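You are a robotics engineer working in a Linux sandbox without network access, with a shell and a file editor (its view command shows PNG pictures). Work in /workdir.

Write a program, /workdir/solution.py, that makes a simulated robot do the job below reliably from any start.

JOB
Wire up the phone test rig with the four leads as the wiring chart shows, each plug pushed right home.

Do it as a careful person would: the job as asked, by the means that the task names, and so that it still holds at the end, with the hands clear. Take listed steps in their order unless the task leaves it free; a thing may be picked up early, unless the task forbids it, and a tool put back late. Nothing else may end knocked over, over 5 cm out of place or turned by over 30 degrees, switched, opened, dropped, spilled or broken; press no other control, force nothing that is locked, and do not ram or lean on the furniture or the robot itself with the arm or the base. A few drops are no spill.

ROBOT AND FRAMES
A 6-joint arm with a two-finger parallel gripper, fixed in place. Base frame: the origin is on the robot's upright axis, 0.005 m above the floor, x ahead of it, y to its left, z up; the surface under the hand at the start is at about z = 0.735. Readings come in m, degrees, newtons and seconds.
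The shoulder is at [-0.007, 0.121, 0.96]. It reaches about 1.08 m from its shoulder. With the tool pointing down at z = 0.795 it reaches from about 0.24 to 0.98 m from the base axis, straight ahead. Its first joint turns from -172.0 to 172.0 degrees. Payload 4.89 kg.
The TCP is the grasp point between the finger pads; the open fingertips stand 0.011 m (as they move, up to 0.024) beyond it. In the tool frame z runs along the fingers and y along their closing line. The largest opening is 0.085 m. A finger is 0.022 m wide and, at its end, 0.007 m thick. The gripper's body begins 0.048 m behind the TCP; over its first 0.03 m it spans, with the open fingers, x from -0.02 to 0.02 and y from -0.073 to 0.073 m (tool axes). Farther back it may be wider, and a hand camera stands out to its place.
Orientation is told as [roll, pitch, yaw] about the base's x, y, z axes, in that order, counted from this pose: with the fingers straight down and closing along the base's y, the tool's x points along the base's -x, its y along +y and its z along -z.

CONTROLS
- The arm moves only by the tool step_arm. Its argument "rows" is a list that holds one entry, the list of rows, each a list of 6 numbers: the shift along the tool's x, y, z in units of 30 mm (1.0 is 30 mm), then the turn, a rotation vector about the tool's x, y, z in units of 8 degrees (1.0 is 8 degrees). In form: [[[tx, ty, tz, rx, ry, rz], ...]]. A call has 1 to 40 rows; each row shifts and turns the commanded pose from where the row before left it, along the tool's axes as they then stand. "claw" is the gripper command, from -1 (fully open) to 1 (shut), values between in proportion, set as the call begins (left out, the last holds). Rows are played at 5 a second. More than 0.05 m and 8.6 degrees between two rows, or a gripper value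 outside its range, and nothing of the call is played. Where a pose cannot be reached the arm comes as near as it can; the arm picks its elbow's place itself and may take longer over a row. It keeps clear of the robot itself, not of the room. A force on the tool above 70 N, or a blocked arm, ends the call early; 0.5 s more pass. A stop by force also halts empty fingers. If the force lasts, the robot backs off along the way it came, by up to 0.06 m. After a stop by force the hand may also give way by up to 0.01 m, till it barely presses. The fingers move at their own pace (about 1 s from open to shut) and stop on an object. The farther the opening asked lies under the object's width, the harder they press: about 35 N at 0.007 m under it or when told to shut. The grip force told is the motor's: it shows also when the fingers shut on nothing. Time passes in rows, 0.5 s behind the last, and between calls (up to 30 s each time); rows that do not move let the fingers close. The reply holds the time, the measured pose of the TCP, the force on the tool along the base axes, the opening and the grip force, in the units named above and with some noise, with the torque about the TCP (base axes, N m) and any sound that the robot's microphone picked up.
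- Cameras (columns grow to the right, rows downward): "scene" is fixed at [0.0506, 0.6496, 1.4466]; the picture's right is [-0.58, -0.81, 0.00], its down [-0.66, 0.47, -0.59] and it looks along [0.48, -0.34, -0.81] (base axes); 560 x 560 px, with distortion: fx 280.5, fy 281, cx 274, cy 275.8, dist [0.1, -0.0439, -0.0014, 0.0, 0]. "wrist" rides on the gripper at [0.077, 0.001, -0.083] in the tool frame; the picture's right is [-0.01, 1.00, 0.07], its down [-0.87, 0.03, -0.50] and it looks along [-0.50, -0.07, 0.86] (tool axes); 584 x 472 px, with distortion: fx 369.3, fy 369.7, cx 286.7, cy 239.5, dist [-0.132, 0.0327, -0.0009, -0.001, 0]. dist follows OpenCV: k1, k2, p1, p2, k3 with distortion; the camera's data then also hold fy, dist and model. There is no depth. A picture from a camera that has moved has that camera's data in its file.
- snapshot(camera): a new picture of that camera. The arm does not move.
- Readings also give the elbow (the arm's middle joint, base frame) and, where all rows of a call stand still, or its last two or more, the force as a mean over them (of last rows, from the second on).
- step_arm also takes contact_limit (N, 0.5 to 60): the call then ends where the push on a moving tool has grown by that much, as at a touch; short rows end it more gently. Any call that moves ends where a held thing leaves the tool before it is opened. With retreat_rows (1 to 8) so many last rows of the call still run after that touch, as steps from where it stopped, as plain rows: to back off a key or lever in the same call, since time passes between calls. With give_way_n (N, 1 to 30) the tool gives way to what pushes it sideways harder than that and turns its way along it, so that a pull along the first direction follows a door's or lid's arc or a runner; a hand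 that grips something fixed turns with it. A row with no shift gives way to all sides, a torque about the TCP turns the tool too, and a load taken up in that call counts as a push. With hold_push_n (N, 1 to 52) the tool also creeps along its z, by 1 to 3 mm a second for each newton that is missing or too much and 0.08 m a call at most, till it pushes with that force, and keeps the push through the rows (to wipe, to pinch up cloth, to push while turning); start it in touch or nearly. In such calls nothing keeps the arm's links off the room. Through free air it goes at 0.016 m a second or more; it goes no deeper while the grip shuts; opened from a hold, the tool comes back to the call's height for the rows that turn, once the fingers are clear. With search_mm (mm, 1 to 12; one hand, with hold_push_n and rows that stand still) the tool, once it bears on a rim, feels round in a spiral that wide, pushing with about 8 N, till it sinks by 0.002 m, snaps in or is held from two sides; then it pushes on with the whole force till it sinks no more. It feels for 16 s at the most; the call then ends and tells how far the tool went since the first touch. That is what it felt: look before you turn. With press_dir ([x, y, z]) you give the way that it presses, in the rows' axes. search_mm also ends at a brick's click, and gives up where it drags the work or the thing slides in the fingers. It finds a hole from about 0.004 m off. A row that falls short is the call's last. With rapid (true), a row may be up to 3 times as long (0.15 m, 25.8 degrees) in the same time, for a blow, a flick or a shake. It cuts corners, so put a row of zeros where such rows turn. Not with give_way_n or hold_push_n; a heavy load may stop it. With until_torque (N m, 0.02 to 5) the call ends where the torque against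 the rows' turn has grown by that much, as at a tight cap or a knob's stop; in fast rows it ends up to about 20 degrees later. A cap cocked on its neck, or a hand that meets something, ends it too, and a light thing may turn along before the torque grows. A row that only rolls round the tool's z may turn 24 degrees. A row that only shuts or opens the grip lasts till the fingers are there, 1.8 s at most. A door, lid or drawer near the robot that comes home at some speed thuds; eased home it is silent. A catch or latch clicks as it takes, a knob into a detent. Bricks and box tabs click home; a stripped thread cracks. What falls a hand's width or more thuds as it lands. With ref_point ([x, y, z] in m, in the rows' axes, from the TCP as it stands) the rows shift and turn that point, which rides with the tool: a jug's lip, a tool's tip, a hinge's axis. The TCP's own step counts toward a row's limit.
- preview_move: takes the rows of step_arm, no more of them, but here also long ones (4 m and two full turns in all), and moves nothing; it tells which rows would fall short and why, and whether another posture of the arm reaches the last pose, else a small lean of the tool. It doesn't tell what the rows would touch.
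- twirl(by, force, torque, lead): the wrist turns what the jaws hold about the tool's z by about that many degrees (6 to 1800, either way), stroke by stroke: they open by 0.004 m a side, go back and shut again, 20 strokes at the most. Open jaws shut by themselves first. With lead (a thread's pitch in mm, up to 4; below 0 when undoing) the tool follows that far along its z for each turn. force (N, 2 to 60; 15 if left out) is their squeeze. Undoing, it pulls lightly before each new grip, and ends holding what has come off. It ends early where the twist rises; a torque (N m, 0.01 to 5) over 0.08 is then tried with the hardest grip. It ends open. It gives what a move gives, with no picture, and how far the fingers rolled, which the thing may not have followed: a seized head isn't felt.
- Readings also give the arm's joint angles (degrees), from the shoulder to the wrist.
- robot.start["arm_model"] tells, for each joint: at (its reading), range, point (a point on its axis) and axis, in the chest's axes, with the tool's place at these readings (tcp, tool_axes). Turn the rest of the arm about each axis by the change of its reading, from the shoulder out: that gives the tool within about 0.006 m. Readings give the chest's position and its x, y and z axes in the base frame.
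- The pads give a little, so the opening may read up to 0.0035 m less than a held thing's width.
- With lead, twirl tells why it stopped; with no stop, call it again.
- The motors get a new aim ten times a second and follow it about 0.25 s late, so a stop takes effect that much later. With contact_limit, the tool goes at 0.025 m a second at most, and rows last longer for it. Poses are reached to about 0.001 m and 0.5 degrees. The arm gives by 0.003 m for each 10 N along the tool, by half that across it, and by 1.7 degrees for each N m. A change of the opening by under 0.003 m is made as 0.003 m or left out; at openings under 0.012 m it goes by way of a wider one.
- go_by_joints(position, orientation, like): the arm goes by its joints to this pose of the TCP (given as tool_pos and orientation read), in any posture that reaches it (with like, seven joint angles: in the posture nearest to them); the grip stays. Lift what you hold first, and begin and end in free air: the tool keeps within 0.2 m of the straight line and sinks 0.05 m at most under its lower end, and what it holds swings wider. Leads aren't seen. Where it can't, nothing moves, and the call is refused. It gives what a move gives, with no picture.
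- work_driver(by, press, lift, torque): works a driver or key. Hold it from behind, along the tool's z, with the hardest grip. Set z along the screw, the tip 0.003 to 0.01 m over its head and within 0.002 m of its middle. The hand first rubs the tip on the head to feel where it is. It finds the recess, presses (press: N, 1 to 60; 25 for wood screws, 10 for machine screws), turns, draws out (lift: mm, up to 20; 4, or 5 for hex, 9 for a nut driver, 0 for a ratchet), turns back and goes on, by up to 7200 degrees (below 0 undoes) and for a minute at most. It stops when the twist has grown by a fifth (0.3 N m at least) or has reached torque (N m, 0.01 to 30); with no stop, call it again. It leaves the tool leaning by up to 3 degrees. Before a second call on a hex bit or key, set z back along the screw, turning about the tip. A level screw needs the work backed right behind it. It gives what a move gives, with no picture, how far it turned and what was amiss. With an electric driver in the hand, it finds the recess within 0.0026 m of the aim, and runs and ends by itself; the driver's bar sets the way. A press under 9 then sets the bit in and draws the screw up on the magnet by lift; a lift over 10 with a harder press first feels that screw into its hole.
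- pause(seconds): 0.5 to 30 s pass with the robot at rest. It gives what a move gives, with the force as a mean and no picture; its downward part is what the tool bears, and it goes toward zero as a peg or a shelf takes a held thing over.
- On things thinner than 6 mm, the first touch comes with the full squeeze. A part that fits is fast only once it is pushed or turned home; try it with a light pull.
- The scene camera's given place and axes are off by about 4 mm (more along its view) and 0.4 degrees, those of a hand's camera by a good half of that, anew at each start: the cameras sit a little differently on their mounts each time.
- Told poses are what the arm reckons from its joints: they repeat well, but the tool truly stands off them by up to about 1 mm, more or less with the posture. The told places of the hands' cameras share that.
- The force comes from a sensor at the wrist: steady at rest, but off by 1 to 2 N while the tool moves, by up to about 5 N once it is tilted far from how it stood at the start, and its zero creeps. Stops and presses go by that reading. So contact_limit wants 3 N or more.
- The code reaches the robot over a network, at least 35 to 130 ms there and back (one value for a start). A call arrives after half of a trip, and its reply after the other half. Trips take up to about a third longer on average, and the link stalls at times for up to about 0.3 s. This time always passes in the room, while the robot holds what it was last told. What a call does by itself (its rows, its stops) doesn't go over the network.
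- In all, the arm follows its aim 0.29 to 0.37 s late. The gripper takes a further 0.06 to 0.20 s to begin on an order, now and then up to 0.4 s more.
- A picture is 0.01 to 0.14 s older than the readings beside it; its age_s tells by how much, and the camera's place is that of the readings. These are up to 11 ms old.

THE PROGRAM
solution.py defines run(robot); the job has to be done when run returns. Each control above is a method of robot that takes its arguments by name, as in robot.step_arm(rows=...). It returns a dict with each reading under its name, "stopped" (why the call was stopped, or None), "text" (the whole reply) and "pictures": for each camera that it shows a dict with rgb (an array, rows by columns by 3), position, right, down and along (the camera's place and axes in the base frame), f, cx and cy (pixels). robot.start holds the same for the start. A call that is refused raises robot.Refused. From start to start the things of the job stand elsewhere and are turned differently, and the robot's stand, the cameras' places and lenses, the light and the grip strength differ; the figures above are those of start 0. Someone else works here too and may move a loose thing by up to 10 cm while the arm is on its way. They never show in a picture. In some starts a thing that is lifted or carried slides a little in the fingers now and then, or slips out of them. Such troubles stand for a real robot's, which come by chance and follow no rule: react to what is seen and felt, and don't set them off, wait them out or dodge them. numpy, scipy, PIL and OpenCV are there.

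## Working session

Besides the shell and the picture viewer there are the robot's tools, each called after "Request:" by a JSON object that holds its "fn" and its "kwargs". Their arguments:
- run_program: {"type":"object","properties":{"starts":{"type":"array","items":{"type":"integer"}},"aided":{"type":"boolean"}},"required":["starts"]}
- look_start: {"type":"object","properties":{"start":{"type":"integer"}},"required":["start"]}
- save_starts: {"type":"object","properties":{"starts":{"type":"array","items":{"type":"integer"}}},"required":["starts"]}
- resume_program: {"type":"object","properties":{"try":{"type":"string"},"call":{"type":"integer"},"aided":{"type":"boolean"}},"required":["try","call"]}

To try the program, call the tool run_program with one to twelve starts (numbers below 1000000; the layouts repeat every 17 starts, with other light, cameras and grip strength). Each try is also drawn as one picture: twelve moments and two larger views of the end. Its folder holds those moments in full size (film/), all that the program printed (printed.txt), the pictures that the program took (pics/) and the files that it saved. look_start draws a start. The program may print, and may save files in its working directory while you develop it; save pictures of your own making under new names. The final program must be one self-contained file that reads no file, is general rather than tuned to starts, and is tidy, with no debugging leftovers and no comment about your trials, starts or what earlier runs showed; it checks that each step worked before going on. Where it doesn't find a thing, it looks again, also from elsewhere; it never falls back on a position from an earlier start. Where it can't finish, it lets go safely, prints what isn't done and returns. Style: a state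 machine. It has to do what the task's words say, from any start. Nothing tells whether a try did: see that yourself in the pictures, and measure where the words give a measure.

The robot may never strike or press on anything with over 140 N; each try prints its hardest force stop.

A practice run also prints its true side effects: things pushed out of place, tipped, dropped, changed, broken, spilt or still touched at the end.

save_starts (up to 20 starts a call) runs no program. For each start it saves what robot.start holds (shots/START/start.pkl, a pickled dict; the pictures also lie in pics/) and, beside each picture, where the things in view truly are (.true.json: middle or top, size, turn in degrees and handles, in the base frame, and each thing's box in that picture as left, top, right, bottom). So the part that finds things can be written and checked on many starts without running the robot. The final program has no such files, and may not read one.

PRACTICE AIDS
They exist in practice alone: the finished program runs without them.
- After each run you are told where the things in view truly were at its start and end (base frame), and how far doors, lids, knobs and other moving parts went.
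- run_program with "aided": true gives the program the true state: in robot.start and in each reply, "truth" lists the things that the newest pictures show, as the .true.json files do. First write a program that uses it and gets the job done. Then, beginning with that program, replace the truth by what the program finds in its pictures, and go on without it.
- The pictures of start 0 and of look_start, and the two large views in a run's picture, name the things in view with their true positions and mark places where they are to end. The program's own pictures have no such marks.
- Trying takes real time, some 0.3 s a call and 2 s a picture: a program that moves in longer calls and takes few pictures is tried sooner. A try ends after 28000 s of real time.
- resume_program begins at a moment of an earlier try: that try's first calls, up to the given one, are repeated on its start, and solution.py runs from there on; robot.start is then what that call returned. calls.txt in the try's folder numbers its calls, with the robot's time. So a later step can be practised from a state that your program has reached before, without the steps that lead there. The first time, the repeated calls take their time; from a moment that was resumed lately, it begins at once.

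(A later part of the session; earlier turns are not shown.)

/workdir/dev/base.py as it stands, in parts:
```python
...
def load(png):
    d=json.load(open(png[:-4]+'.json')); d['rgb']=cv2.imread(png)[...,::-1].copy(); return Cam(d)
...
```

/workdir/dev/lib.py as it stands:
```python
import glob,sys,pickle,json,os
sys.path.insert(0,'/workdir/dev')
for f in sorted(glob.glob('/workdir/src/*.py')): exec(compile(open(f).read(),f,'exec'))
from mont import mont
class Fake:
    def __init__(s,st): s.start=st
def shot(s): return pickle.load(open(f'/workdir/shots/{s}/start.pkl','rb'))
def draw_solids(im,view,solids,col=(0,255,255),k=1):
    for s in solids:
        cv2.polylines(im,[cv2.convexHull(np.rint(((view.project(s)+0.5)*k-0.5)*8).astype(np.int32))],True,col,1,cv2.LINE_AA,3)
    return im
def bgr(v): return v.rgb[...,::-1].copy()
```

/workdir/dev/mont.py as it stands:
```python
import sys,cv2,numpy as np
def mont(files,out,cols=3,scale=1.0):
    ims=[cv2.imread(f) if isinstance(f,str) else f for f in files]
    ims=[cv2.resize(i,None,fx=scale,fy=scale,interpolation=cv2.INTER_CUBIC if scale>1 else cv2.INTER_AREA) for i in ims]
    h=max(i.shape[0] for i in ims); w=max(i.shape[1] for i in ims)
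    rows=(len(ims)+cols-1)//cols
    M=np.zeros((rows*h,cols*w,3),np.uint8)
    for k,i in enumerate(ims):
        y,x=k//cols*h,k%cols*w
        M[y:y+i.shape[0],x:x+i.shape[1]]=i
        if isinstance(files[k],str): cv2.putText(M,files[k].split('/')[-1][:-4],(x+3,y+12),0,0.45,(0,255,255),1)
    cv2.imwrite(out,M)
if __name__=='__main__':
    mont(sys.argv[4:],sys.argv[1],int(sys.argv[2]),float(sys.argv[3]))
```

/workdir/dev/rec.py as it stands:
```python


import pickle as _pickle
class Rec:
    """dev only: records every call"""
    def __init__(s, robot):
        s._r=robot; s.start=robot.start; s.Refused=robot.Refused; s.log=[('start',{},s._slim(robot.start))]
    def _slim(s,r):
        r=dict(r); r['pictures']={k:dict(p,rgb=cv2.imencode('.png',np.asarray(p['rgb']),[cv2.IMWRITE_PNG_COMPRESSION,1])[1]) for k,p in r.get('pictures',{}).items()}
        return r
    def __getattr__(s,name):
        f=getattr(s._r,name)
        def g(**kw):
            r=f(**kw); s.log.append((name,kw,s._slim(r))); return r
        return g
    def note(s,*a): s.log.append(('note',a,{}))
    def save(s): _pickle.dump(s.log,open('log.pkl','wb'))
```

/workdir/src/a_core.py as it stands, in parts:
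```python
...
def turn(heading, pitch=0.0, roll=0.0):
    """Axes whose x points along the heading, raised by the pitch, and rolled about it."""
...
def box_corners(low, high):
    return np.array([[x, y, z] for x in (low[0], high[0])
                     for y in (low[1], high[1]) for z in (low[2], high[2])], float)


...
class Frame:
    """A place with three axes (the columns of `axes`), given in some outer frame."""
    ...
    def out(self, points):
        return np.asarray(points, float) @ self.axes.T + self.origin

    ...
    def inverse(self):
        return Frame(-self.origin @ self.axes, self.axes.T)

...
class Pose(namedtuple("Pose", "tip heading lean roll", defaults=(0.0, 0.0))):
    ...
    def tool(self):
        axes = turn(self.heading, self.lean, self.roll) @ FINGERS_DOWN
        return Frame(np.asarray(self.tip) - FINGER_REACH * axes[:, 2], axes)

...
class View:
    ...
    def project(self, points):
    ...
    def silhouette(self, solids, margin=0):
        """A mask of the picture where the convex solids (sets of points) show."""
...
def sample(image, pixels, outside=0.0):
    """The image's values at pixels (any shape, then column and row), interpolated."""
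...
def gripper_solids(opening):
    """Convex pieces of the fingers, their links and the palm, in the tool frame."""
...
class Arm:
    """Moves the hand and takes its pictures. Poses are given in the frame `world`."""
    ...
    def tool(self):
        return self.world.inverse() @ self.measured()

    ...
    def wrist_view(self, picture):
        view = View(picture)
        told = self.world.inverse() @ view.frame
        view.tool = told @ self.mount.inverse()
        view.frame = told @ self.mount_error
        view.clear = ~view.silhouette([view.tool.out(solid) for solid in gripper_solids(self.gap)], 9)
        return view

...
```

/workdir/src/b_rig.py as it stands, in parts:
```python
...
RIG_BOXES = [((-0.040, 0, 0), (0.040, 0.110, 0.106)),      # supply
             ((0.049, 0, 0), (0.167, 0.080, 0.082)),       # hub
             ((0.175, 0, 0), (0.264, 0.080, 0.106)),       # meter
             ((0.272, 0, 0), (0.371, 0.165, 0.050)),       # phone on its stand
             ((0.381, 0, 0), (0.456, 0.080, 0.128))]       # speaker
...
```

Request:
{"fn": "run_program", "kwargs": {"starts": [0,1,2,3,4,5,6,7,8], "aided": true}}

```text
start 0: the program ran to its end; ended at 43 s after 32 calls; force stops 0; side effects: none; picture: runs/005_start0/film.png
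truly, at the start (base frame, m): black lead middle [0.346, 0.567, 0.741]; black barrel plug middle [0.396, 0.665, 0.742], turned -26.0 degrees; black barrel plug middle [0.366, 0.653, 0.741], turned 5.0 degrees; orange lead middle [0.392, 0.572, 0.738]; orange wide plug middle [0.466, 0.65, 0.741], turned -68.0 degrees; orange slim plug middle [0.481, 0.611, 0.74], turned -68.0 degrees; white lead middle [0.928, 0.098, 0.738]; green lead middle [0.888, 0.202, 0.738]; green jack plug middle [0.934, 0.302, 0.74], turned -64.0 degrees
truly, at the end (base frame, m): black lead middle [0.346, 0.567, 0.741]; black barrel plug middle [0.396, 0.665, 0.742], turned -26.0 degrees; black barrel plug middle [0.366, 0.653, 0.741], turned 5.0 degrees; orange lead middle [0.392, 0.572, 0.738]; orange wide plug middle [0.466, 0.65, 0.741], turned -68.0 degrees; orange slim plug middle [0.481, 0.611, 0.74], turned -68.0 degrees; white lead middle [0.928, 0.098, 0.738]; white wide plug middle [0.936, 0.185, 0.741], turned -55.0 degrees; white slim plug middle [1.033, 0.169, 0.74], turned -34.0 degrees; green lead middle [0.888, 0.202, 0.738]; green jack plug middle [0.934, 0.302, 0.74], turned -64.0 degrees

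start 1: the program ran to its end; ended at 45 s after 32 calls; force stops 0; side effects: none; picture: runs/005_start1/film.png
truly, at the start (base frame, m): black lead middle [0.334, 0.703, 0.734]; black barrel plug middle [0.403, 0.782, 0.737], turned -47.0 degrees; black barrel plug middle [0.419, 0.761, 0.737], turned -41.0 degrees; orange lead middle [0.268, 0.465, 0.734]; orange wide plug middle [0.274, 0.59, 0.737], turned -13.0 degrees; orange slim plug middle [0.379, 0.495, 0.736], turned -54.0 degrees; white lead middle [0.883, 0.148, 0.734]; white wide plug middle [0.868, 0.252, 0.737], turned -3.0 degrees; green lead middle [0.737, 0.135, 0.734]; green jack plug middle [0.823, 0.203, 0.736], turned -57.0 degrees; green jack plug middle [0.825, 0.185, 0.736], turned -47.0 degrees
truly, at the end (base frame, m): black lead middle [0.334, 0.703, 0.734]; black barrel plug middle [0.403, 0.782, 0.737], turned -47.0 degrees; black barrel plug middle [0.419, 0.761, 0.737], turned -41.0 degrees; orange lead middle [0.268, 0.465, 0.734]; orange wide plug middle [0.274, 0.59, 0.737], turned -13.0 degrees; orange slim plug middle [0.379, 0.495, 0.736], turned -54.0 degrees; white lead middle [0.883, 0.148, 0.734]; white wide plug middle [0.868, 0.252, 0.737], turned -3.0 degrees; white slim plug middle [0.91, 0.249, 0.736], turned -3.0 degrees; green lead middle [0.737, 0.135, 0.734]; green jack plug middle [0.823, 0.203, 0.736], turned -57.0 degrees; green jack plug middle [0.825, 0.185, 0.736], turned -47.0 degrees

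start 2: the program ran to its end; ended at 41 s after 32 calls; force stops 0; side effects: none; picture: runs/005_start2/film.png
truly, at the start (base frame, m): black lead middle [0.524, 0.552, 0.74]; black barrel plug middle [0.584, 0.627, 0.743], turned -64.0 degrees; black barrel plug middle [0.611, 0.617, 0.743], turned -56.0 degrees; orange lead middle [0.681, 0.503, 0.742]; orange wide plug middle [0.732, 0.508, 0.743], turned -26.0 degrees; orange slim plug middle [0.753, 0.46, 0.742], turned -53.0 degrees; white lead middle [0.982, -0.091, 0.739]; white wide plug middle [0.969, 0.005, 0.743], turned -15.0 degrees; white slim plug middle [1.027, 0.015, 0.742], turned -13.0 degrees; green lead middle [0.94, -0.015, 0.741]
truly, at the end (base frame, m): black lead middle [0.524, 0.552, 0.74]; black barrel plug middle [0.584, 0.627, 0.743], turned -64.0 degrees; black barrel plug middle [0.611, 0.617, 0.743], turned -56.0 degrees; orange lead middle [0.681, 0.503, 0.742]; orange wide plug middle [0.732, 0.508, 0.743], turned -26.0 degrees; orange slim plug middle [0.753, 0.46, 0.742], turned -53.0 degrees; white lead middle [0.982, -0.091, 0.739]; white wide plug middle [0.969, 0.005, 0.743], turned -15.0 degrees; white slim plug middle [1.027, 0.015, 0.742], turned -13.0 degrees; green lead middle [0.94, -0.015, 0.741]; green jack plug middle [0.993, 0.067, 0.742], turned -33.0 degrees

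start 3: the program ran to its end; ended at 40 s after 32 calls; force stops 0; side effects: none; picture: runs/005_start3/film.png
truly, at the start (base frame, m): black lead middle [0.156, 0.668, 0.744]; black barrel plug middle [0.193, 0.766, 0.747], turned -39.0 degrees; black barrel plug middle [0.221, 0.747, 0.747], turned -25.0 degrees; orange lead middle [0.253, 0.686, 0.744]; orange wide plug middle [0.293, 0.784, 0.747], turned -39.0 degrees; orange slim plug middle [0.348, 0.74, 0.746], turned -52.0 degrees; white lead middle [0.778, 0.221, 0.744]; green lead middle [0.683, 0.161, 0.744]; green jack plug middle [0.665, 0.265, 0.746], turned 15.0 degrees; green jack plug middle [0.682, 0.263, 0.746], turned 23.0 degrees
truly, at the end (base frame, m): black lead middle [0.156, 0.668, 0.744]; black barrel plug middle [0.221, 0.747, 0.747], turned -25.0 degrees; orange lead middle [0.253, 0.686, 0.744]; orange wide plug middle [0.293, 0.784, 0.747], turned -39.0 degrees; white lead middle [0.778, 0.221, 0.744]; white slim plug middle [0.879, 0.26, 0.746], turned -24.0 degrees; green lead middle [0.683, 0.161, 0.744]; green jack plug middle [0.665, 0.265, 0.746], turned 15.0 degrees; green jack plug middle [0.682, 0.263, 0.746], turned 23.0 degrees

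start 4: the program ran to its end; ended at 41 s after 32 calls; force stops 0; side effects: none; picture: runs/005_start4/film.png
truly, at the start (base frame, m): black lead middle [0.139, 0.527, 0.74]; black barrel plug middle [0.176, 0.626, 0.743], turned -36.0 degrees; black barrel plug middle [0.195, 0.612, 0.743], turned -18.0 degrees; orange lead middle [0.483, 0.525, 0.741]; orange wide plug middle [0.464, 0.572, 0.742], turned -100.0 degrees; orange slim plug middle [0.535, 0.624, 0.741], turned -33.0 degrees; white lead middle [0.752, 0.159, 0.739]; white wide plug middle [0.86, 0.197, 0.742], turned -90.0 degrees; white slim plug middle [0.829, 0.176, 0.741], turned -45.0 degrees; green lead middle [0.655, -0.024, 0.739]; green jack plug middle [0.613, 0.075, 0.742], turned 7.0 degrees; green jack plug middle [0.671, 0.085, 0.742], turned 17.0 degrees
truly, at the end (base frame, m): black lead middle [0.139, 0.527, 0.74]; black barrel plug middle [0.176, 0.626, 0.743], turned -36.0 degrees; black barrel plug middle [0.195, 0.612, 0.743], turned -18.0 degrees; orange lead middle [0.483, 0.525, 0.741]; orange wide plug middle [0.464, 0.572, 0.742], turned -100.0 degrees; orange slim plug middle [0.535, 0.624, 0.741], turned -33.0 degrees; white lead middle [0.752, 0.159, 0.739]; white wide plug middle [0.86, 0.197, 0.742], turned -90.0 degrees; white slim plug middle [0.829, 0.176, 0.741], turned -45.0 degrees; green lead middle [0.655, -0.024, 0.739]; green jack plug middle [0.613, 0.075, 0.742], turned 7.0 degrees; green jack plug middle [0.671, 0.085, 0.742], turned 17.0 degrees

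start 5: the program ran to its end; ended at 41 s after 32 calls; force stops 0; side effects: none; picture: runs/005_start5/film.png
truly, at the start (base frame, m): black lead middle [0.418, 0.576, 0.737]; black barrel plug middle [0.447, 0.682, 0.74], turned -31.0 degrees; black barrel plug middle [0.501, 0.643, 0.74], turned -36.0 degrees; orange lead middle [0.554, 0.569, 0.738]; orange wide plug middle [0.6, 0.595, 0.739], turned -11.0 degrees; orange slim plug middle [0.641, 0.586, 0.738], turned -11.0 degrees; white lead middle [0.758, -0.082, 0.737]; white wide plug middle [0.785, 0.018, 0.739], turned -39.0 degrees; white slim plug middle [0.833, -0.006, 0.738], turned -30.0 degrees; green lead middle [0.848, 0.182, 0.789]; green jack plug middle [0.912, 0.15, 0.739], turned -68.0 degrees
truly, at the end (base frame, m): black lead middle [0.418, 0.576, 0.737]; black barrel plug middle [0.447, 0.682, 0.74], turned -31.0 degrees; black barrel plug middle [0.501, 0.643, 0.74], turned -36.0 degrees; orange lead middle [0.554, 0.569, 0.738]; orange wide plug middle [0.6, 0.595, 0.739], turned -11.0 degrees; orange slim plug middle [0.641, 0.586, 0.738], turned -11.0 degrees; white lead middle [0.758, -0.082, 0.737]; white wide plug middle [0.785, 0.018, 0.739], turned -39.0 degrees; white slim plug middle [0.833, -0.006, 0.738], turned -30.0 degrees; green lead middle [0.848, 0.182, 0.789]

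start 6: the program ran to its end; ended at 42 s after 32 calls; force stops 0; side effects: none; picture: runs/005_start6/film.png
truly, at the start (base frame, m): black lead middle [0.228, 0.548, 0.735]; orange lead middle [0.329, 0.518, 0.735]; white lead middle [0.782, 0.149, 0.736]; white wide plug middle [0.853, 0.233, 0.738], turned -52.0 degrees; white slim plug middle [0.871, 0.192, 0.737], turned -45.0 degrees; green lead middle [0.856, 0.174, 0.735]
truly, at the end (base frame, m): black lead middle [0.228, 0.548, 0.735]; orange lead middle [0.329, 0.518, 0.735]; orange wide plug middle [0.371, 0.615, 0.738], turned -37.0 degrees; orange slim plug middle [0.405, 0.588, 0.737], turned -45.0 degrees; white lead middle [0.782, 0.149, 0.736]; white wide plug middle [0.853, 0.233, 0.738], turned -52.0 degrees; white slim plug middle [0.871, 0.192, 0.737], turned -45.0 degrees; green lead middle [0.856, 0.174, 0.735]

start 7: the program ran to its end; ended at 42 s after 32 calls; force stops 0; side effects: none; picture: runs/005_start7/film.png
truly, at the start (base frame, m): black lead middle [0.456, 0.709, 0.752]; black barrel plug middle [0.515, 0.801, 0.755], turned -56.0 degrees; black barrel plug middle [0.573, 0.719, 0.755], turned -76.0 degrees; orange lead middle [0.319, 0.568, 0.751]; orange wide plug middle [0.377, 0.655, 0.754], turned -71.0 degrees; orange slim plug middle [0.439, 0.57, 0.753], turned -78.0 degrees; white lead middle [0.885, 0.111, 0.751]; white wide plug middle [0.958, 0.185, 0.754], turned -82.0 degrees; green jack plug middle [0.877, 0.258, 0.754], turned 0.0 degrees; green jack plug middle [0.948, 0.246, 0.754], turned -17.0 degrees
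truly, at the end (base frame, m): black lead middle [0.456, 0.709, 0.752]; black barrel plug middle [0.515, 0.801, 0.755], turned -56.0 degrees; black barrel plug middle [0.573, 0.719, 0.755], turned -76.0 degrees; orange lead middle [0.319, 0.568, 0.751]; orange wide plug middle [0.377, 0.655, 0.754], turned -71.0 degrees; orange slim plug middle [0.439, 0.57, 0.753], turned -78.0 degrees; white lead middle [0.885, 0.111, 0.751]; white wide plug middle [0.958, 0.185, 0.754], turned -82.0 degrees; white slim plug middle [0.984, 0.139, 0.753], turned -47.0 degrees; green lead middle [0.89, 0.149, 0.755]; green jack plug middle [0.877, 0.258, 0.754], turned 0.0 degrees; green jack plug middle [0.948, 0.246, 0.754], turned -17.0 degrees

start 8: the program ran to its end; ended at 40 s after 32 calls; force stops 0; side effects: none; picture: runs/005_start8/film.png
truly, at the start (base frame, m): black lead middle [0.22, 0.617, 0.745]; black barrel plug middle [0.304, 0.682, 0.748], turned -48.0 degrees; black barrel plug middle [0.283, 0.692, 0.747], turned -34.0 degrees; orange lead middle [0.184, 0.507, 0.744]; orange wide plug middle [0.248, 0.592, 0.747], turned -48.0 degrees; orange slim plug middle [0.26, 0.57, 0.746], turned -34.0 degrees; white lead middle [0.751, 0.128, 0.744]; white wide plug middle [0.777, 0.23, 0.747], turned -26.0 degrees; white slim plug middle [0.814, 0.211, 0.746], turned -26.0 degrees; green lead middle [0.64, 0.076, 0.744]; green jack plug middle [0.604, 0.178, 0.746], turned 5.0 degrees; green jack plug middle [0.68, 0.179, 0.746], turned -30.0 degrees; wiring chart middle [0.593, 0.65, 0.874], turned -27.0 degrees
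truly, at the end (base frame, m): white lead middle [0.751, 0.128, 0.744]; white wide plug middle [0.777, 0.23, 0.747], turned -26.0 degrees; white slim plug middle [0.814, 0.211, 0.746], turned -26.0 degrees; green lead middle [0.64, 0.076, 0.744]; green jack plug middle [0.604, 0.178, 0.746], turned 5.0 degrees
```

Request:
{"fn": "run_program", "kwargs": {"starts": [9,10,11,12,13,14,15,16], "aided": true}}

```text
start 9: the program ran to its end; ended at 42 s after 32 calls; force stops 0; side effects: none; picture: runs/006_start9/film.png
truly, at the start (base frame, m): black lead middle [0.437, 0.598, 0.752]; black barrel plug middle [0.459, 0.688, 0.755], turned -26.0 degrees; black barrel plug middle [0.522, 0.679, 0.755], turned -42.0 degrees; orange lead middle [0.436, 0.477, 0.751]; orange wide plug middle [0.468, 0.571, 0.754], turned -38.0 degrees; orange slim plug middle [0.519, 0.551, 0.753], turned -37.0 degrees; white lead middle [0.823, -0.13, 0.75]; white wide plug middle [0.802, -0.026, 0.754], turned -6.0 degrees; white slim plug middle [0.875, -0.033, 0.753], turned -20.0 degrees; green lead middle [0.61, 0.08, 0.751]; green jack plug middle [0.675, 0.162, 0.754], turned -55.0 degrees; green jack plug middle [0.712, 0.128, 0.754], turned -55.0 degrees
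truly, at the end (base frame, m): black lead middle [0.437, 0.598, 0.752]; black barrel plug middle [0.459, 0.688, 0.755], turned -26.0 degrees; black barrel plug middle [0.522, 0.679, 0.755], turned -42.0 degrees; orange lead middle [0.436, 0.477, 0.751]; orange wide plug middle [0.468, 0.571, 0.754], turned -38.0 degrees; orange slim plug middle [0.519, 0.551, 0.753], turned -37.0 degrees; white lead middle [0.823, -0.13, 0.75]; white wide plug middle [0.802, -0.026, 0.754], turned -6.0 degrees; white slim plug middle [0.875, -0.033, 0.753], turned -20.0 degrees; green lead middle [0.61, 0.08, 0.751]; green jack plug middle [0.675, 0.162, 0.754], turned -55.0 degrees; green jack plug middle [0.712, 0.128, 0.754], turned -55.0 degrees

start 10: the program ran to its end; ended at 43 s after 32 calls; force stops 0; side effects: none; picture: runs/006_start10/film.png
truly, at the start (base frame, m): black lead middle [0.331, 0.646, 0.746]; black barrel plug middle [0.322, 0.756, 0.748], turned -12.0 degrees; black barrel plug middle [0.393, 0.734, 0.748], turned -1.0 degrees; orange lead middle [0.254, 0.59, 0.744]; orange wide plug middle [0.355, 0.66, 0.747], turned -57.0 degrees; orange slim plug middle [0.347, 0.549, 0.746], turned -91.0 degrees; white lead middle [0.815, 0.083, 0.744]; white wide plug middle [0.842, 0.2, 0.747], turned -41.0 degrees; white slim plug middle [0.895, 0.13, 0.746], turned -10.0 degrees; green lead middle [0.552, 0.091, 0.744]; green jack plug middle [0.557, 0.214, 0.747], turned -18.0 degrees; green jack plug middle [0.669, 0.128, 0.747], turned -58.0 degrees; wiring chart middle [0.763, 0.483, 0.87], turned -21.0 degrees
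truly, at the end (base frame, m): black lead middle [0.331, 0.646, 0.746]; black barrel plug middle [0.322, 0.756, 0.748], turned -12.0 degrees; black barrel plug middle [0.393, 0.734, 0.748], turned -1.0 degrees; orange lead middle [0.254, 0.59, 0.744]; orange wide plug middle [0.355, 0.66, 0.747], turned -57.0 degrees; orange slim plug middle [0.347, 0.549, 0.746], turned -91.0 degrees; white lead middle [0.815, 0.083, 0.744]; white wide plug middle [0.842, 0.2, 0.747], turned -41.0 degrees; white slim plug middle [0.895, 0.13, 0.746], turned -10.0 degrees; green lead middle [0.552, 0.091, 0.744]; green jack plug middle [0.557, 0.214, 0.747], turned -18.0 degrees; green jack plug middle [0.669, 0.128, 0.747], turned -58.0 degrees

start 11: the program ran to its end; ended at 46 s after 32 calls; force stops 0; side effects: none; picture: runs/006_start11/film.png
truly, at the start (base frame, m): black lead middle [0.483, 0.524, 0.743]; black barrel plug middle [0.46, 0.634, 0.746], turned -5.0 degrees; black barrel plug middle [0.56, 0.611, 0.746], turned -32.0 degrees; orange lead middle [0.415, 0.248, 0.742]; orange wide plug middle [0.467, 0.342, 0.745], turned -42.0 degrees; orange slim plug middle [0.526, 0.273, 0.744], turned -72.0 degrees; white lead middle [0.862, -0.012, 0.745]; white wide plug middle [0.924, 0.023, 0.747], turned -52.0 degrees; white slim plug middle [0.966, -0.01, 0.744], turned -135.0 degrees; green lead middle [0.801, -0.081, 0.743]; green jack plug middle [0.822, 0.026, 0.745], turned -26.0 degrees; green jack plug middle [0.884, -0.004, 0.745], turned -37.0 degrees
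truly, at the end (base frame, m): black lead middle [0.483, 0.524, 0.743]; black barrel plug middle [0.46, 0.634, 0.746], turned -5.0 degrees; black barrel plug middle [0.56, 0.611, 0.746], turned -32.0 degrees; orange lead middle [0.415, 0.248, 0.742]; orange wide plug middle [0.467, 0.342, 0.745], turned -42.0 degrees; orange slim plug middle [0.526, 0.273, 0.744], turned -72.0 degrees; white lead middle [0.862, -0.012, 0.745]; white wide plug middle [0.924, 0.023, 0.747], turned -52.0 degrees; white slim plug middle [0.966, -0.01, 0.744], turned -135.0 degrees; green lead middle [0.801, -0.081, 0.743]; green jack plug middle [0.822, 0.026, 0.745], turned -26.0 degrees; green jack plug middle [0.884, -0.004, 0.745], turned -37.0 degrees

start 12: the program ran to its end; ended at 40 s after 32 calls; force stops 0; side effects: none; picture: runs/006_start12/film.png
truly, at the start (base frame, m): black lead middle [0.266, 0.625, 0.75]; black barrel plug middle [0.291, 0.734, 0.753], turned -53.0 degrees; black barrel plug middle [0.394, 0.636, 0.753], turned -75.0 degrees; orange lead middle [0.157, 0.536, 0.749]; orange wide plug middle [0.215, 0.56, 0.752], turned -107.0 degrees; orange slim plug middle [0.277, 0.565, 0.751], turned -66.0 degrees; white lead middle [0.793, 0.084, 0.749]; white wide plug middle [0.826, 0.169, 0.752], turned -46.0 degrees; white slim plug middle [0.861, 0.173, 0.751], turned -32.0 degrees; green lead middle [0.737, 0.203, 0.749]; green jack plug middle [0.81, 0.296, 0.752], turned -47.0 degrees; green jack plug middle [0.851, 0.196, 0.752], turned -79.0 degrees
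truly, at the end (base frame, m): black lead middle [0.266, 0.625, 0.75]; black barrel plug middle [0.291, 0.734, 0.753], turned -53.0 degrees; black barrel plug middle [0.394, 0.636, 0.753], turned -75.0 degrees; orange lead middle [0.157, 0.536, 0.749]; orange wide plug middle [0.215, 0.56, 0.752], turned -107.0 degrees; orange slim plug middle [0.277, 0.565, 0.751], turned -66.0 degrees; white lead middle [0.793, 0.084, 0.749]; white wide plug middle [0.826, 0.169, 0.752], turned -46.0 degrees; white slim plug middle [0.861, 0.173, 0.751], turned -32.0 degrees; green lead middle [0.737, 0.203, 0.749]; green jack plug middle [0.81, 0.296, 0.752], turned -47.0 degrees; green jack plug middle [0.851, 0.196, 0.752], turned -79.0 degrees

start 13: the program ran to its end; ended at 44 s after 32 calls; force stops 0; side effects: none; picture: runs/006_start13/film.png
truly, at the start (base frame, m): black lead middle [0.409, 0.64, 0.736]; black barrel plug middle [0.457, 0.719, 0.739], turned -21.0 degrees; black barrel plug middle [0.496, 0.705, 0.739], turned -21.0 degrees; orange lead middle [0.27, 0.502, 0.735]; orange wide plug middle [0.291, 0.619, 0.738], turned -16.0 degrees; orange slim plug middle [0.36, 0.552, 0.737], turned -33.0 degrees; white lead middle [0.865, 0.137, 0.735]; white wide plug middle [0.84, 0.232, 0.738], turned -39.0 degrees; white slim plug middle [0.962, 0.219, 0.737], turned -42.0 degrees; green lead middle [0.849, 0.322, 0.736]; green jack plug middle [0.878, 0.427, 0.738], turned 11.0 degrees; green jack plug middle [0.87, 0.399, 0.741], turned -48.0 degrees
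truly, at the end (base frame, m): black lead middle [0.409, 0.64, 0.736]; black barrel plug middle [0.457, 0.719, 0.739], turned -21.0 degrees; black barrel plug middle [0.496, 0.705, 0.739], turned -21.0 degrees; orange lead middle [0.27, 0.502, 0.735]; orange wide plug middle [0.291, 0.619, 0.738], turned -16.0 degrees; orange slim plug middle [0.36, 0.552, 0.737], turned -33.0 degrees; white lead middle [0.865, 0.137, 0.735]; white wide plug middle [0.84, 0.232, 0.738], turned -39.0 degrees; white slim plug middle [0.962, 0.219, 0.737], turned -42.0 degrees; green lead middle [0.849, 0.322, 0.736]; green jack plug middle [0.878, 0.427, 0.738], turned 11.0 degrees; green jack plug middle [0.87, 0.399, 0.741], turned -48.0 degrees

start 14: the program ran to its end; ended at 41 s after 32 calls; force stops 0; side effects: none; picture: runs/006_start14/film.png
truly, at the start (base frame, m): black lead middle [0.307, 0.624, 0.734]; black barrel plug middle [0.381, 0.643, 0.737], turned -88.0 degrees; black barrel plug middle [0.404, 0.69, 0.737], turned -55.0 degrees; orange lead middle [0.287, 0.383, 0.734]; orange wide plug middle [0.276, 0.488, 0.737], turned 1.0 degrees; orange slim plug middle [0.329, 0.48, 0.736], turned -17.0 degrees; white lead middle [0.864, 0.015, 0.732]; white wide plug middle [0.864, 0.129, 0.737], turned -10.0 degrees; white slim plug middle [0.882, 0.096, 0.736], turned 23.0 degrees; green lead middle [0.747, 0.121, 0.734]; green jack plug middle [0.824, 0.189, 0.736], turned -82.0 degrees
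truly, at the end (base frame, m): black lead middle [0.307, 0.624, 0.734]; black barrel plug middle [0.381, 0.643, 0.737], turned -88.0 degrees; black barrel plug middle [0.404, 0.69, 0.737], turned -55.0 degrees; orange lead middle [0.287, 0.383, 0.734]; orange wide plug middle [0.276, 0.488, 0.737], turned 1.0 degrees; orange slim plug middle [0.329, 0.48, 0.736], turned -17.0 degrees; white lead middle [0.864, 0.015, 0.732]; white wide plug middle [0.864, 0.129, 0.737], turned -10.0 degrees; white slim plug middle [0.882, 0.096, 0.736], turned 23.0 degrees; green lead middle [0.747, 0.121, 0.734]

start 15: the program ran to its end; ended at 40 s after 32 calls; force stops 0; side effects: none; picture: runs/006_start15/film.png
truly, at the start (base frame, m): black lead middle [0.23, 0.629, 0.741]; black barrel plug middle [0.256, 0.732, 0.744], turned -11.0 degrees; black barrel plug middle [0.302, 0.705, 0.744], turned -33.0 degrees; orange lead middle [0.466, 0.607, 0.752]; orange wide plug middle [0.399, 0.686, 0.743], turned 2.0 degrees; orange slim plug middle [0.441, 0.683, 0.742], turned -2.0 degrees; white lead middle [0.873, 0.088, 0.737]; white wide plug middle [0.795, 0.162, 0.743], turned 28.0 degrees; white slim plug middle [0.888, 0.205, 0.742], turned 4.0 degrees; green lead middle [0.756, 0.243, 0.74]; green jack plug middle [0.836, 0.32, 0.743], turned -70.0 degrees; green jack plug middle [0.833, 0.301, 0.743], turned -59.0 degrees
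truly, at the end (base frame, m): black lead middle [0.23, 0.629, 0.741]; black barrel plug middle [0.256, 0.732, 0.744], turned -11.0 degrees; black barrel plug middle [0.302, 0.705, 0.744], turned -33.0 degrees; orange lead middle [0.466, 0.607, 0.752]; orange wide plug middle [0.399, 0.686, 0.743], turned 2.0 degrees; orange slim plug middle [0.441, 0.683, 0.742], turned -2.0 degrees; white lead middle [0.873, 0.088, 0.737]; white wide plug middle [0.795, 0.162, 0.743], turned 28.0 degrees; white slim plug middle [0.888, 0.205, 0.742], turned 4.0 degrees; green lead middle [0.756, 0.243, 0.74]; green jack plug middle [0.836, 0.32, 0.743], turned -70.0 degrees; green jack plug middle [0.833, 0.301, 0.743], turned -59.0 degrees

start 16: the program ran to its end; ended at 41 s after 32 calls; force stops 0; side effects: none; picture: runs/006_start16/film.png
truly, at the start (base frame, m): black lead middle [0.437, 0.569, 0.747]; black barrel plug middle [0.422, 0.677, 0.75], turned -1.0 degrees; black barrel plug middle [0.498, 0.661, 0.75], turned -18.0 degrees; orange lead middle [0.5, 0.515, 0.747]; orange wide plug middle [0.544, 0.574, 0.75], turned -45.0 degrees; orange slim plug middle [0.568, 0.612, 0.749], turned -4.0 degrees; white lead middle [0.803, -0.023, 0.748]; green lead middle [0.891, 0.129, 0.747]; green jack plug middle [0.969, 0.207, 0.749], turned -84.0 degrees
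truly, at the end (base frame, m): black lead middle [0.437, 0.569, 0.747]; black barrel plug middle [0.422, 0.677, 0.75], turned -1.0 degrees; black barrel plug middle [0.498, 0.661, 0.75], turned -18.0 degrees; orange lead middle [0.5, 0.515, 0.747]; orange wide plug middle [0.544, 0.574, 0.75], turned -45.0 degrees; orange slim plug middle [0.568, 0.612, 0.749], turned -4.0 degrees; white lead middle [0.803, -0.023, 0.748]; white wide plug middle [0.906, -0.025, 0.75], turned -90.0 degrees; white slim plug middle [0.898, 0.003, 0.749], turned -87.0 degrees; green lead middle [0.891, 0.129, 0.747]
```

```bash
cd /workdir; df -h . | tail -1; mkdir -p data; for s in $(seq 0 16); do cp $(find runs/00[56]_start$s -name log.pkl) data/survey$s.pkl; done; du -sh data runs
cat >> dev/lib.py <<'EOF'
def unpack(r):
    r=dict(r); r['pictures']={k:dict(p,rgb=cv2.imdecode(p['rgb'],1)) for k,p in r.get('pictures',{}).items()}; return r
def replay(fn):
    log=pickle.load(open(fn,'rb')); a=Arm(Fake(unpack(log[0][2]))); V=[]; T={}
    for n,kw,r in log:
        if n=='note' and kw[0]=='rig': a.world=Frame(kw[1],kw[2])
    for n,kw,r in log:
        for t in r.get('truth',[]): T[(t['name'],tuple(t['centre']))]=t
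        if 'tool_pos' in r: a.reply=r
        if n=='snapshot' and kw['camera']=='wrist':
            v=a.wrist_view(unpack(r)['pictures']['wrist']); v.gap=a.gap; V.append(v)
    return a,V,list(T.values())
EOF
cat > dev/t_sv.py <<'EOF'
from lib import *
a,V,T=replay('data/survey%s.pkl'%sys.argv[1]); ims=[]
for v in V[:6]+[V[7],V[10],V[14]]:
    im=bgr(v); draw_solids(im,v,[box_corners(*b) for b in RIG_BOXES]); draw_solids(im,v,[v.tool.out(s) for s in gripper_solids(v.gap)],(255,0,255)); ims.append(im)
mont(ims,'v/a.png',3,0.9)
EOF
python3 dev/t_sv.py 5
```

```text
/dev/vda        252G  1.8G   80G   3% /
103M	data
273M	runs
```

View /workdir/v/a.png

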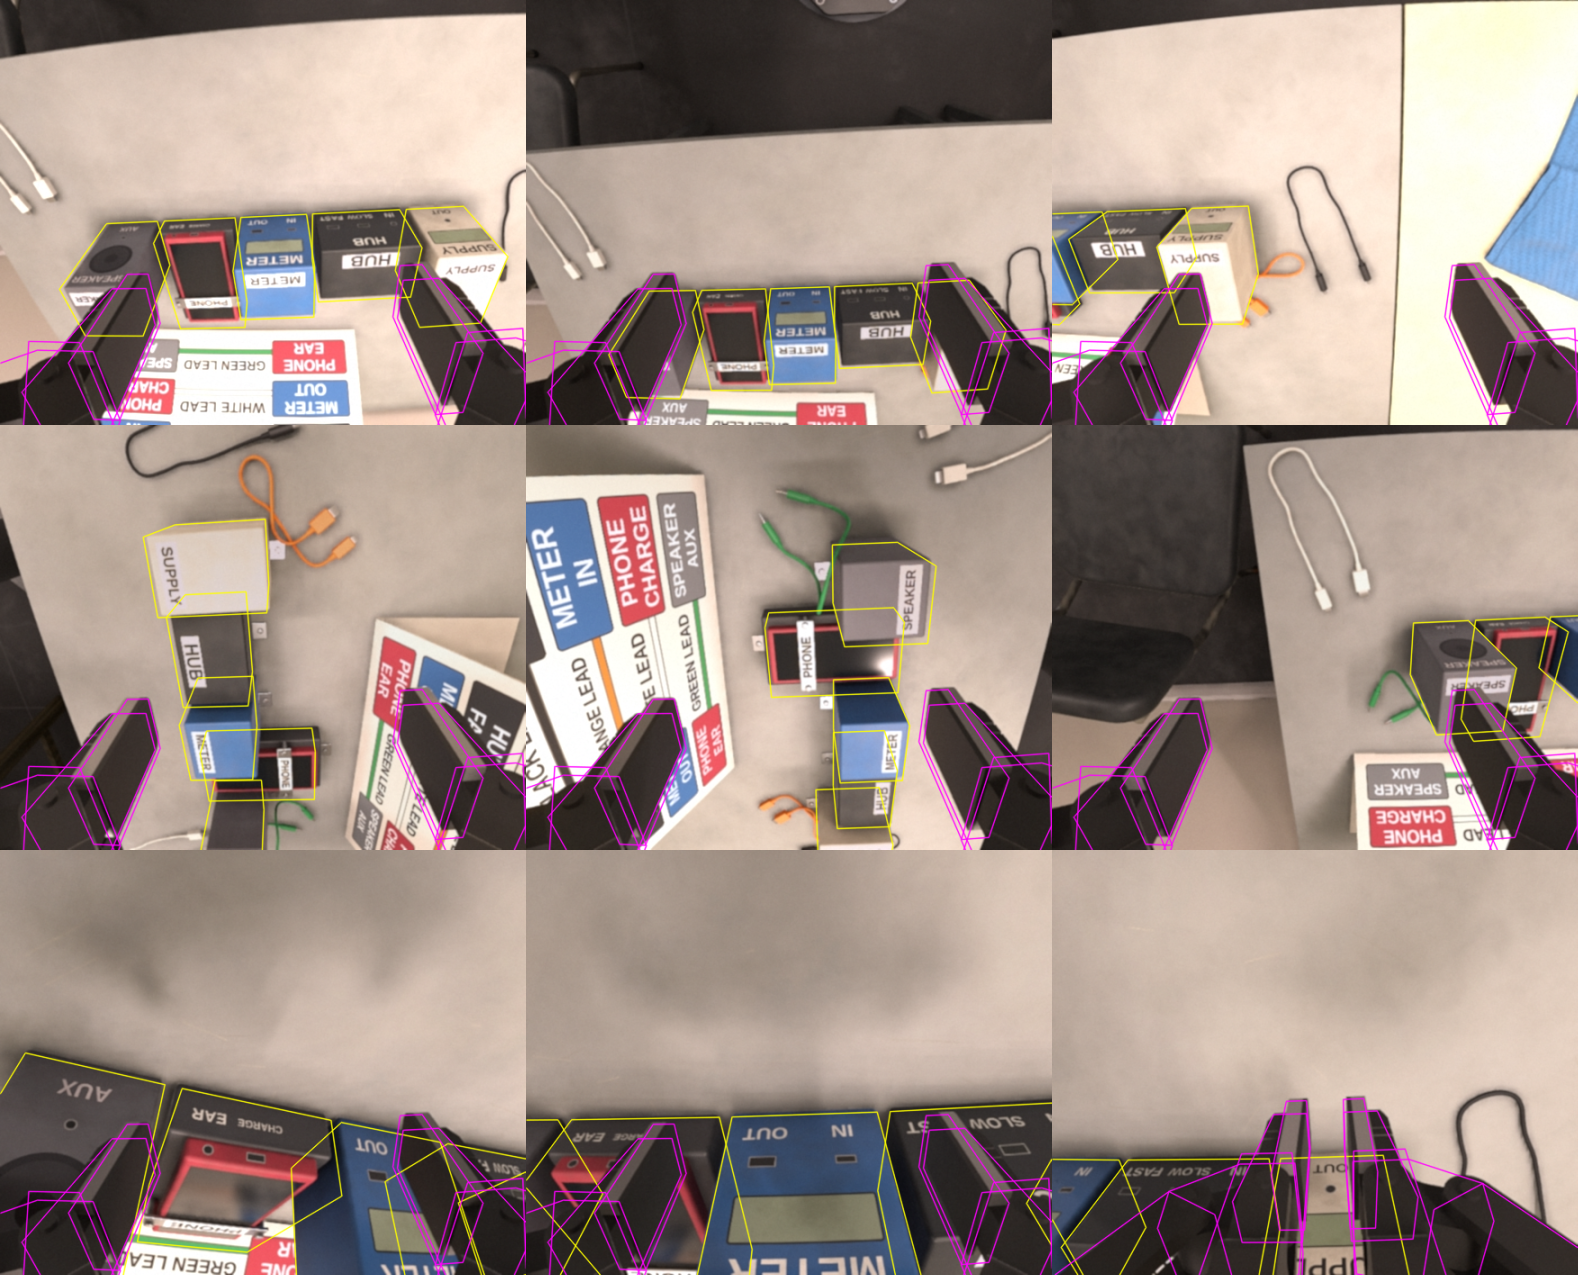

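```bash
cd /workdir; cat > dev/t_mos.py <<'EOF'
from lib import *
ims=[]; names=set()
for s in range(17):
    a,V,T=replay('data/survey%d.pkl'%s)
    res=0.0018
    us=np.arange(-0.32,0.76,res); vs=np.arange(0.36,-0.30,-res); u,v=np.meshgrid(us,vs); P=np.stack([u,v,0*u+0.003],-1)
    best=np.zeros(u.shape); out=np.zeros(u.shape+(3,))
    for w in V[:6]:
        px=w.project(P); ok=sample(w.clear&~w.silhouette([box_corners(*b) for b in RIG_BOXES],2),px)>0.99
        d=P-w.frame.origin; q=ok*(-d[...,2]/np.linalg.norm(d,axis=-1)**3)
        im=sample(w.rgb,px); g=np.median(im[ok&(v>-0.15)&(v<0.15)&(u>-0.15)&(u<0.55)],0); im=im/g*150
        m=q>best; out[m]=im[m]; best[m]=q[m]
    out=np.clip(out,0,255).astype(np.uint8)[...,::-1].copy()
    pt=lambda p:(int((p[0]-us[0])/res),int((vs[0]-p[1])/res))
    txt=''
    for t in T:
        if 'lead' in t['name'] or 'plug' in t['name']: continue
        F=a.world.inverse()@Frame(t['centre'],turn(t['yaw'])); h=np.array(t['size'])/2
        cv2.polylines(out,[cv2.convexHull(np.array([pt(p) for p in F.out(box_corners(-h,h))]))],True,(0,255,255))
        txt+=' %s %s %s %.0f;'%(t['name'][:6],F.origin.round(2)[:2],t['size'],F.heading)
    print(s,txt)
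    cv2.putText(out,str(s),(5,20),0,0.7,(0,255,255),2); ims.append(out)
mont(ims[:9],'v/a.png',3,1); mont(ims[9:],'v/b.png',3,1)
EOF
python3 dev/t_mos.py
```

```text
0  cotton [-0.09  0.26] [0.074, 0.074, 0.095] 157; cleani [-0.07  0.41] [0.07, 0.07, 0.142] -146; wiring [0.26 0.35] [0.418, 0.192, 0.264] -20;
1  cotton [-0.08  0.41] [0.074, 0.074, 0.095] -170; wiring [0.27 0.32] [0.419, 0.192, 0.264] 18;
2  cleani [-0.19  0.34] [0.07, 0.07, 0.142] -51; cotton [-0.04  0.42] [0.074, 0.074, 0.095] 133; wiring [0.33 0.34] [0.447, 0.205, 0.283] -14;
3  cleani [-0.1   0.34] [0.07, 0.07, 0.142] 158; wiring [0.26 0.32] [0.419, 0.192, 0.265] 16;
4  wiring [0.32 0.36] [0.42, 0.193, 0.265] -16;
5  wiring [0.33 0.34] [0.445, 0.204, 0.281] -3;
6  cotton [-0.3   0.13] [0.074, 0.074, 0.095] 120; wiring [0.16 0.34] [0.439, 0.201, 0.277] -13; cleani [0.57 0.34] [0.07, 0.07, 0.142] -3;
7  wiring [0.16 0.29] [0.451, 0.207, 0.285] 11;
8  wiring [0.09 0.29] [0.42, 0.193, 0.266] 15;
9  wiring [0.08 0.35] [0.396, 0.181, 0.25] -9; cotton [0.39 0.22] [0.074, 0.074, 0.095] -96; cleani [0.42 0.36] [0.07, 0.07, 0.142] 13;
10  wiring [0.29 0.3 ] [0.405, 0.186, 0.256] 20; cotton [0.06 0.42] [0.074, 0.074, 0.095] -171;
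11  wiring [0.15 0.38] [0.431, 0.198, 0.272] 5; cleani [0.55 0.35] [0.07, 0.07, 0.142] -123;
12  wiring [0.2  0.36] [0.397, 0.182, 0.251] 6;
13  wiring [0.17 0.37] [0.436, 0.2, 0.275] -13; cleani [-0.16  0.43] [0.07, 0.07, 0.142] 87;
14  wiring [0.25 0.38] [0.399, 0.183, 0.252] 14; cleani [0.58 0.38] [0.07, 0.07, 0.142] -131;
15  cotton [-0.13  0.36] [0.074, 0.074, 0.095] -48; wiring [0.27 0.33] [0.418, 0.192, 0.264] -6;
16  cotton [-0.07  0.4 ] [0.074, 0.074, 0.095] 81; wiring [0.33 0.33] [0.401, 0.184, 0.253] 1;
```

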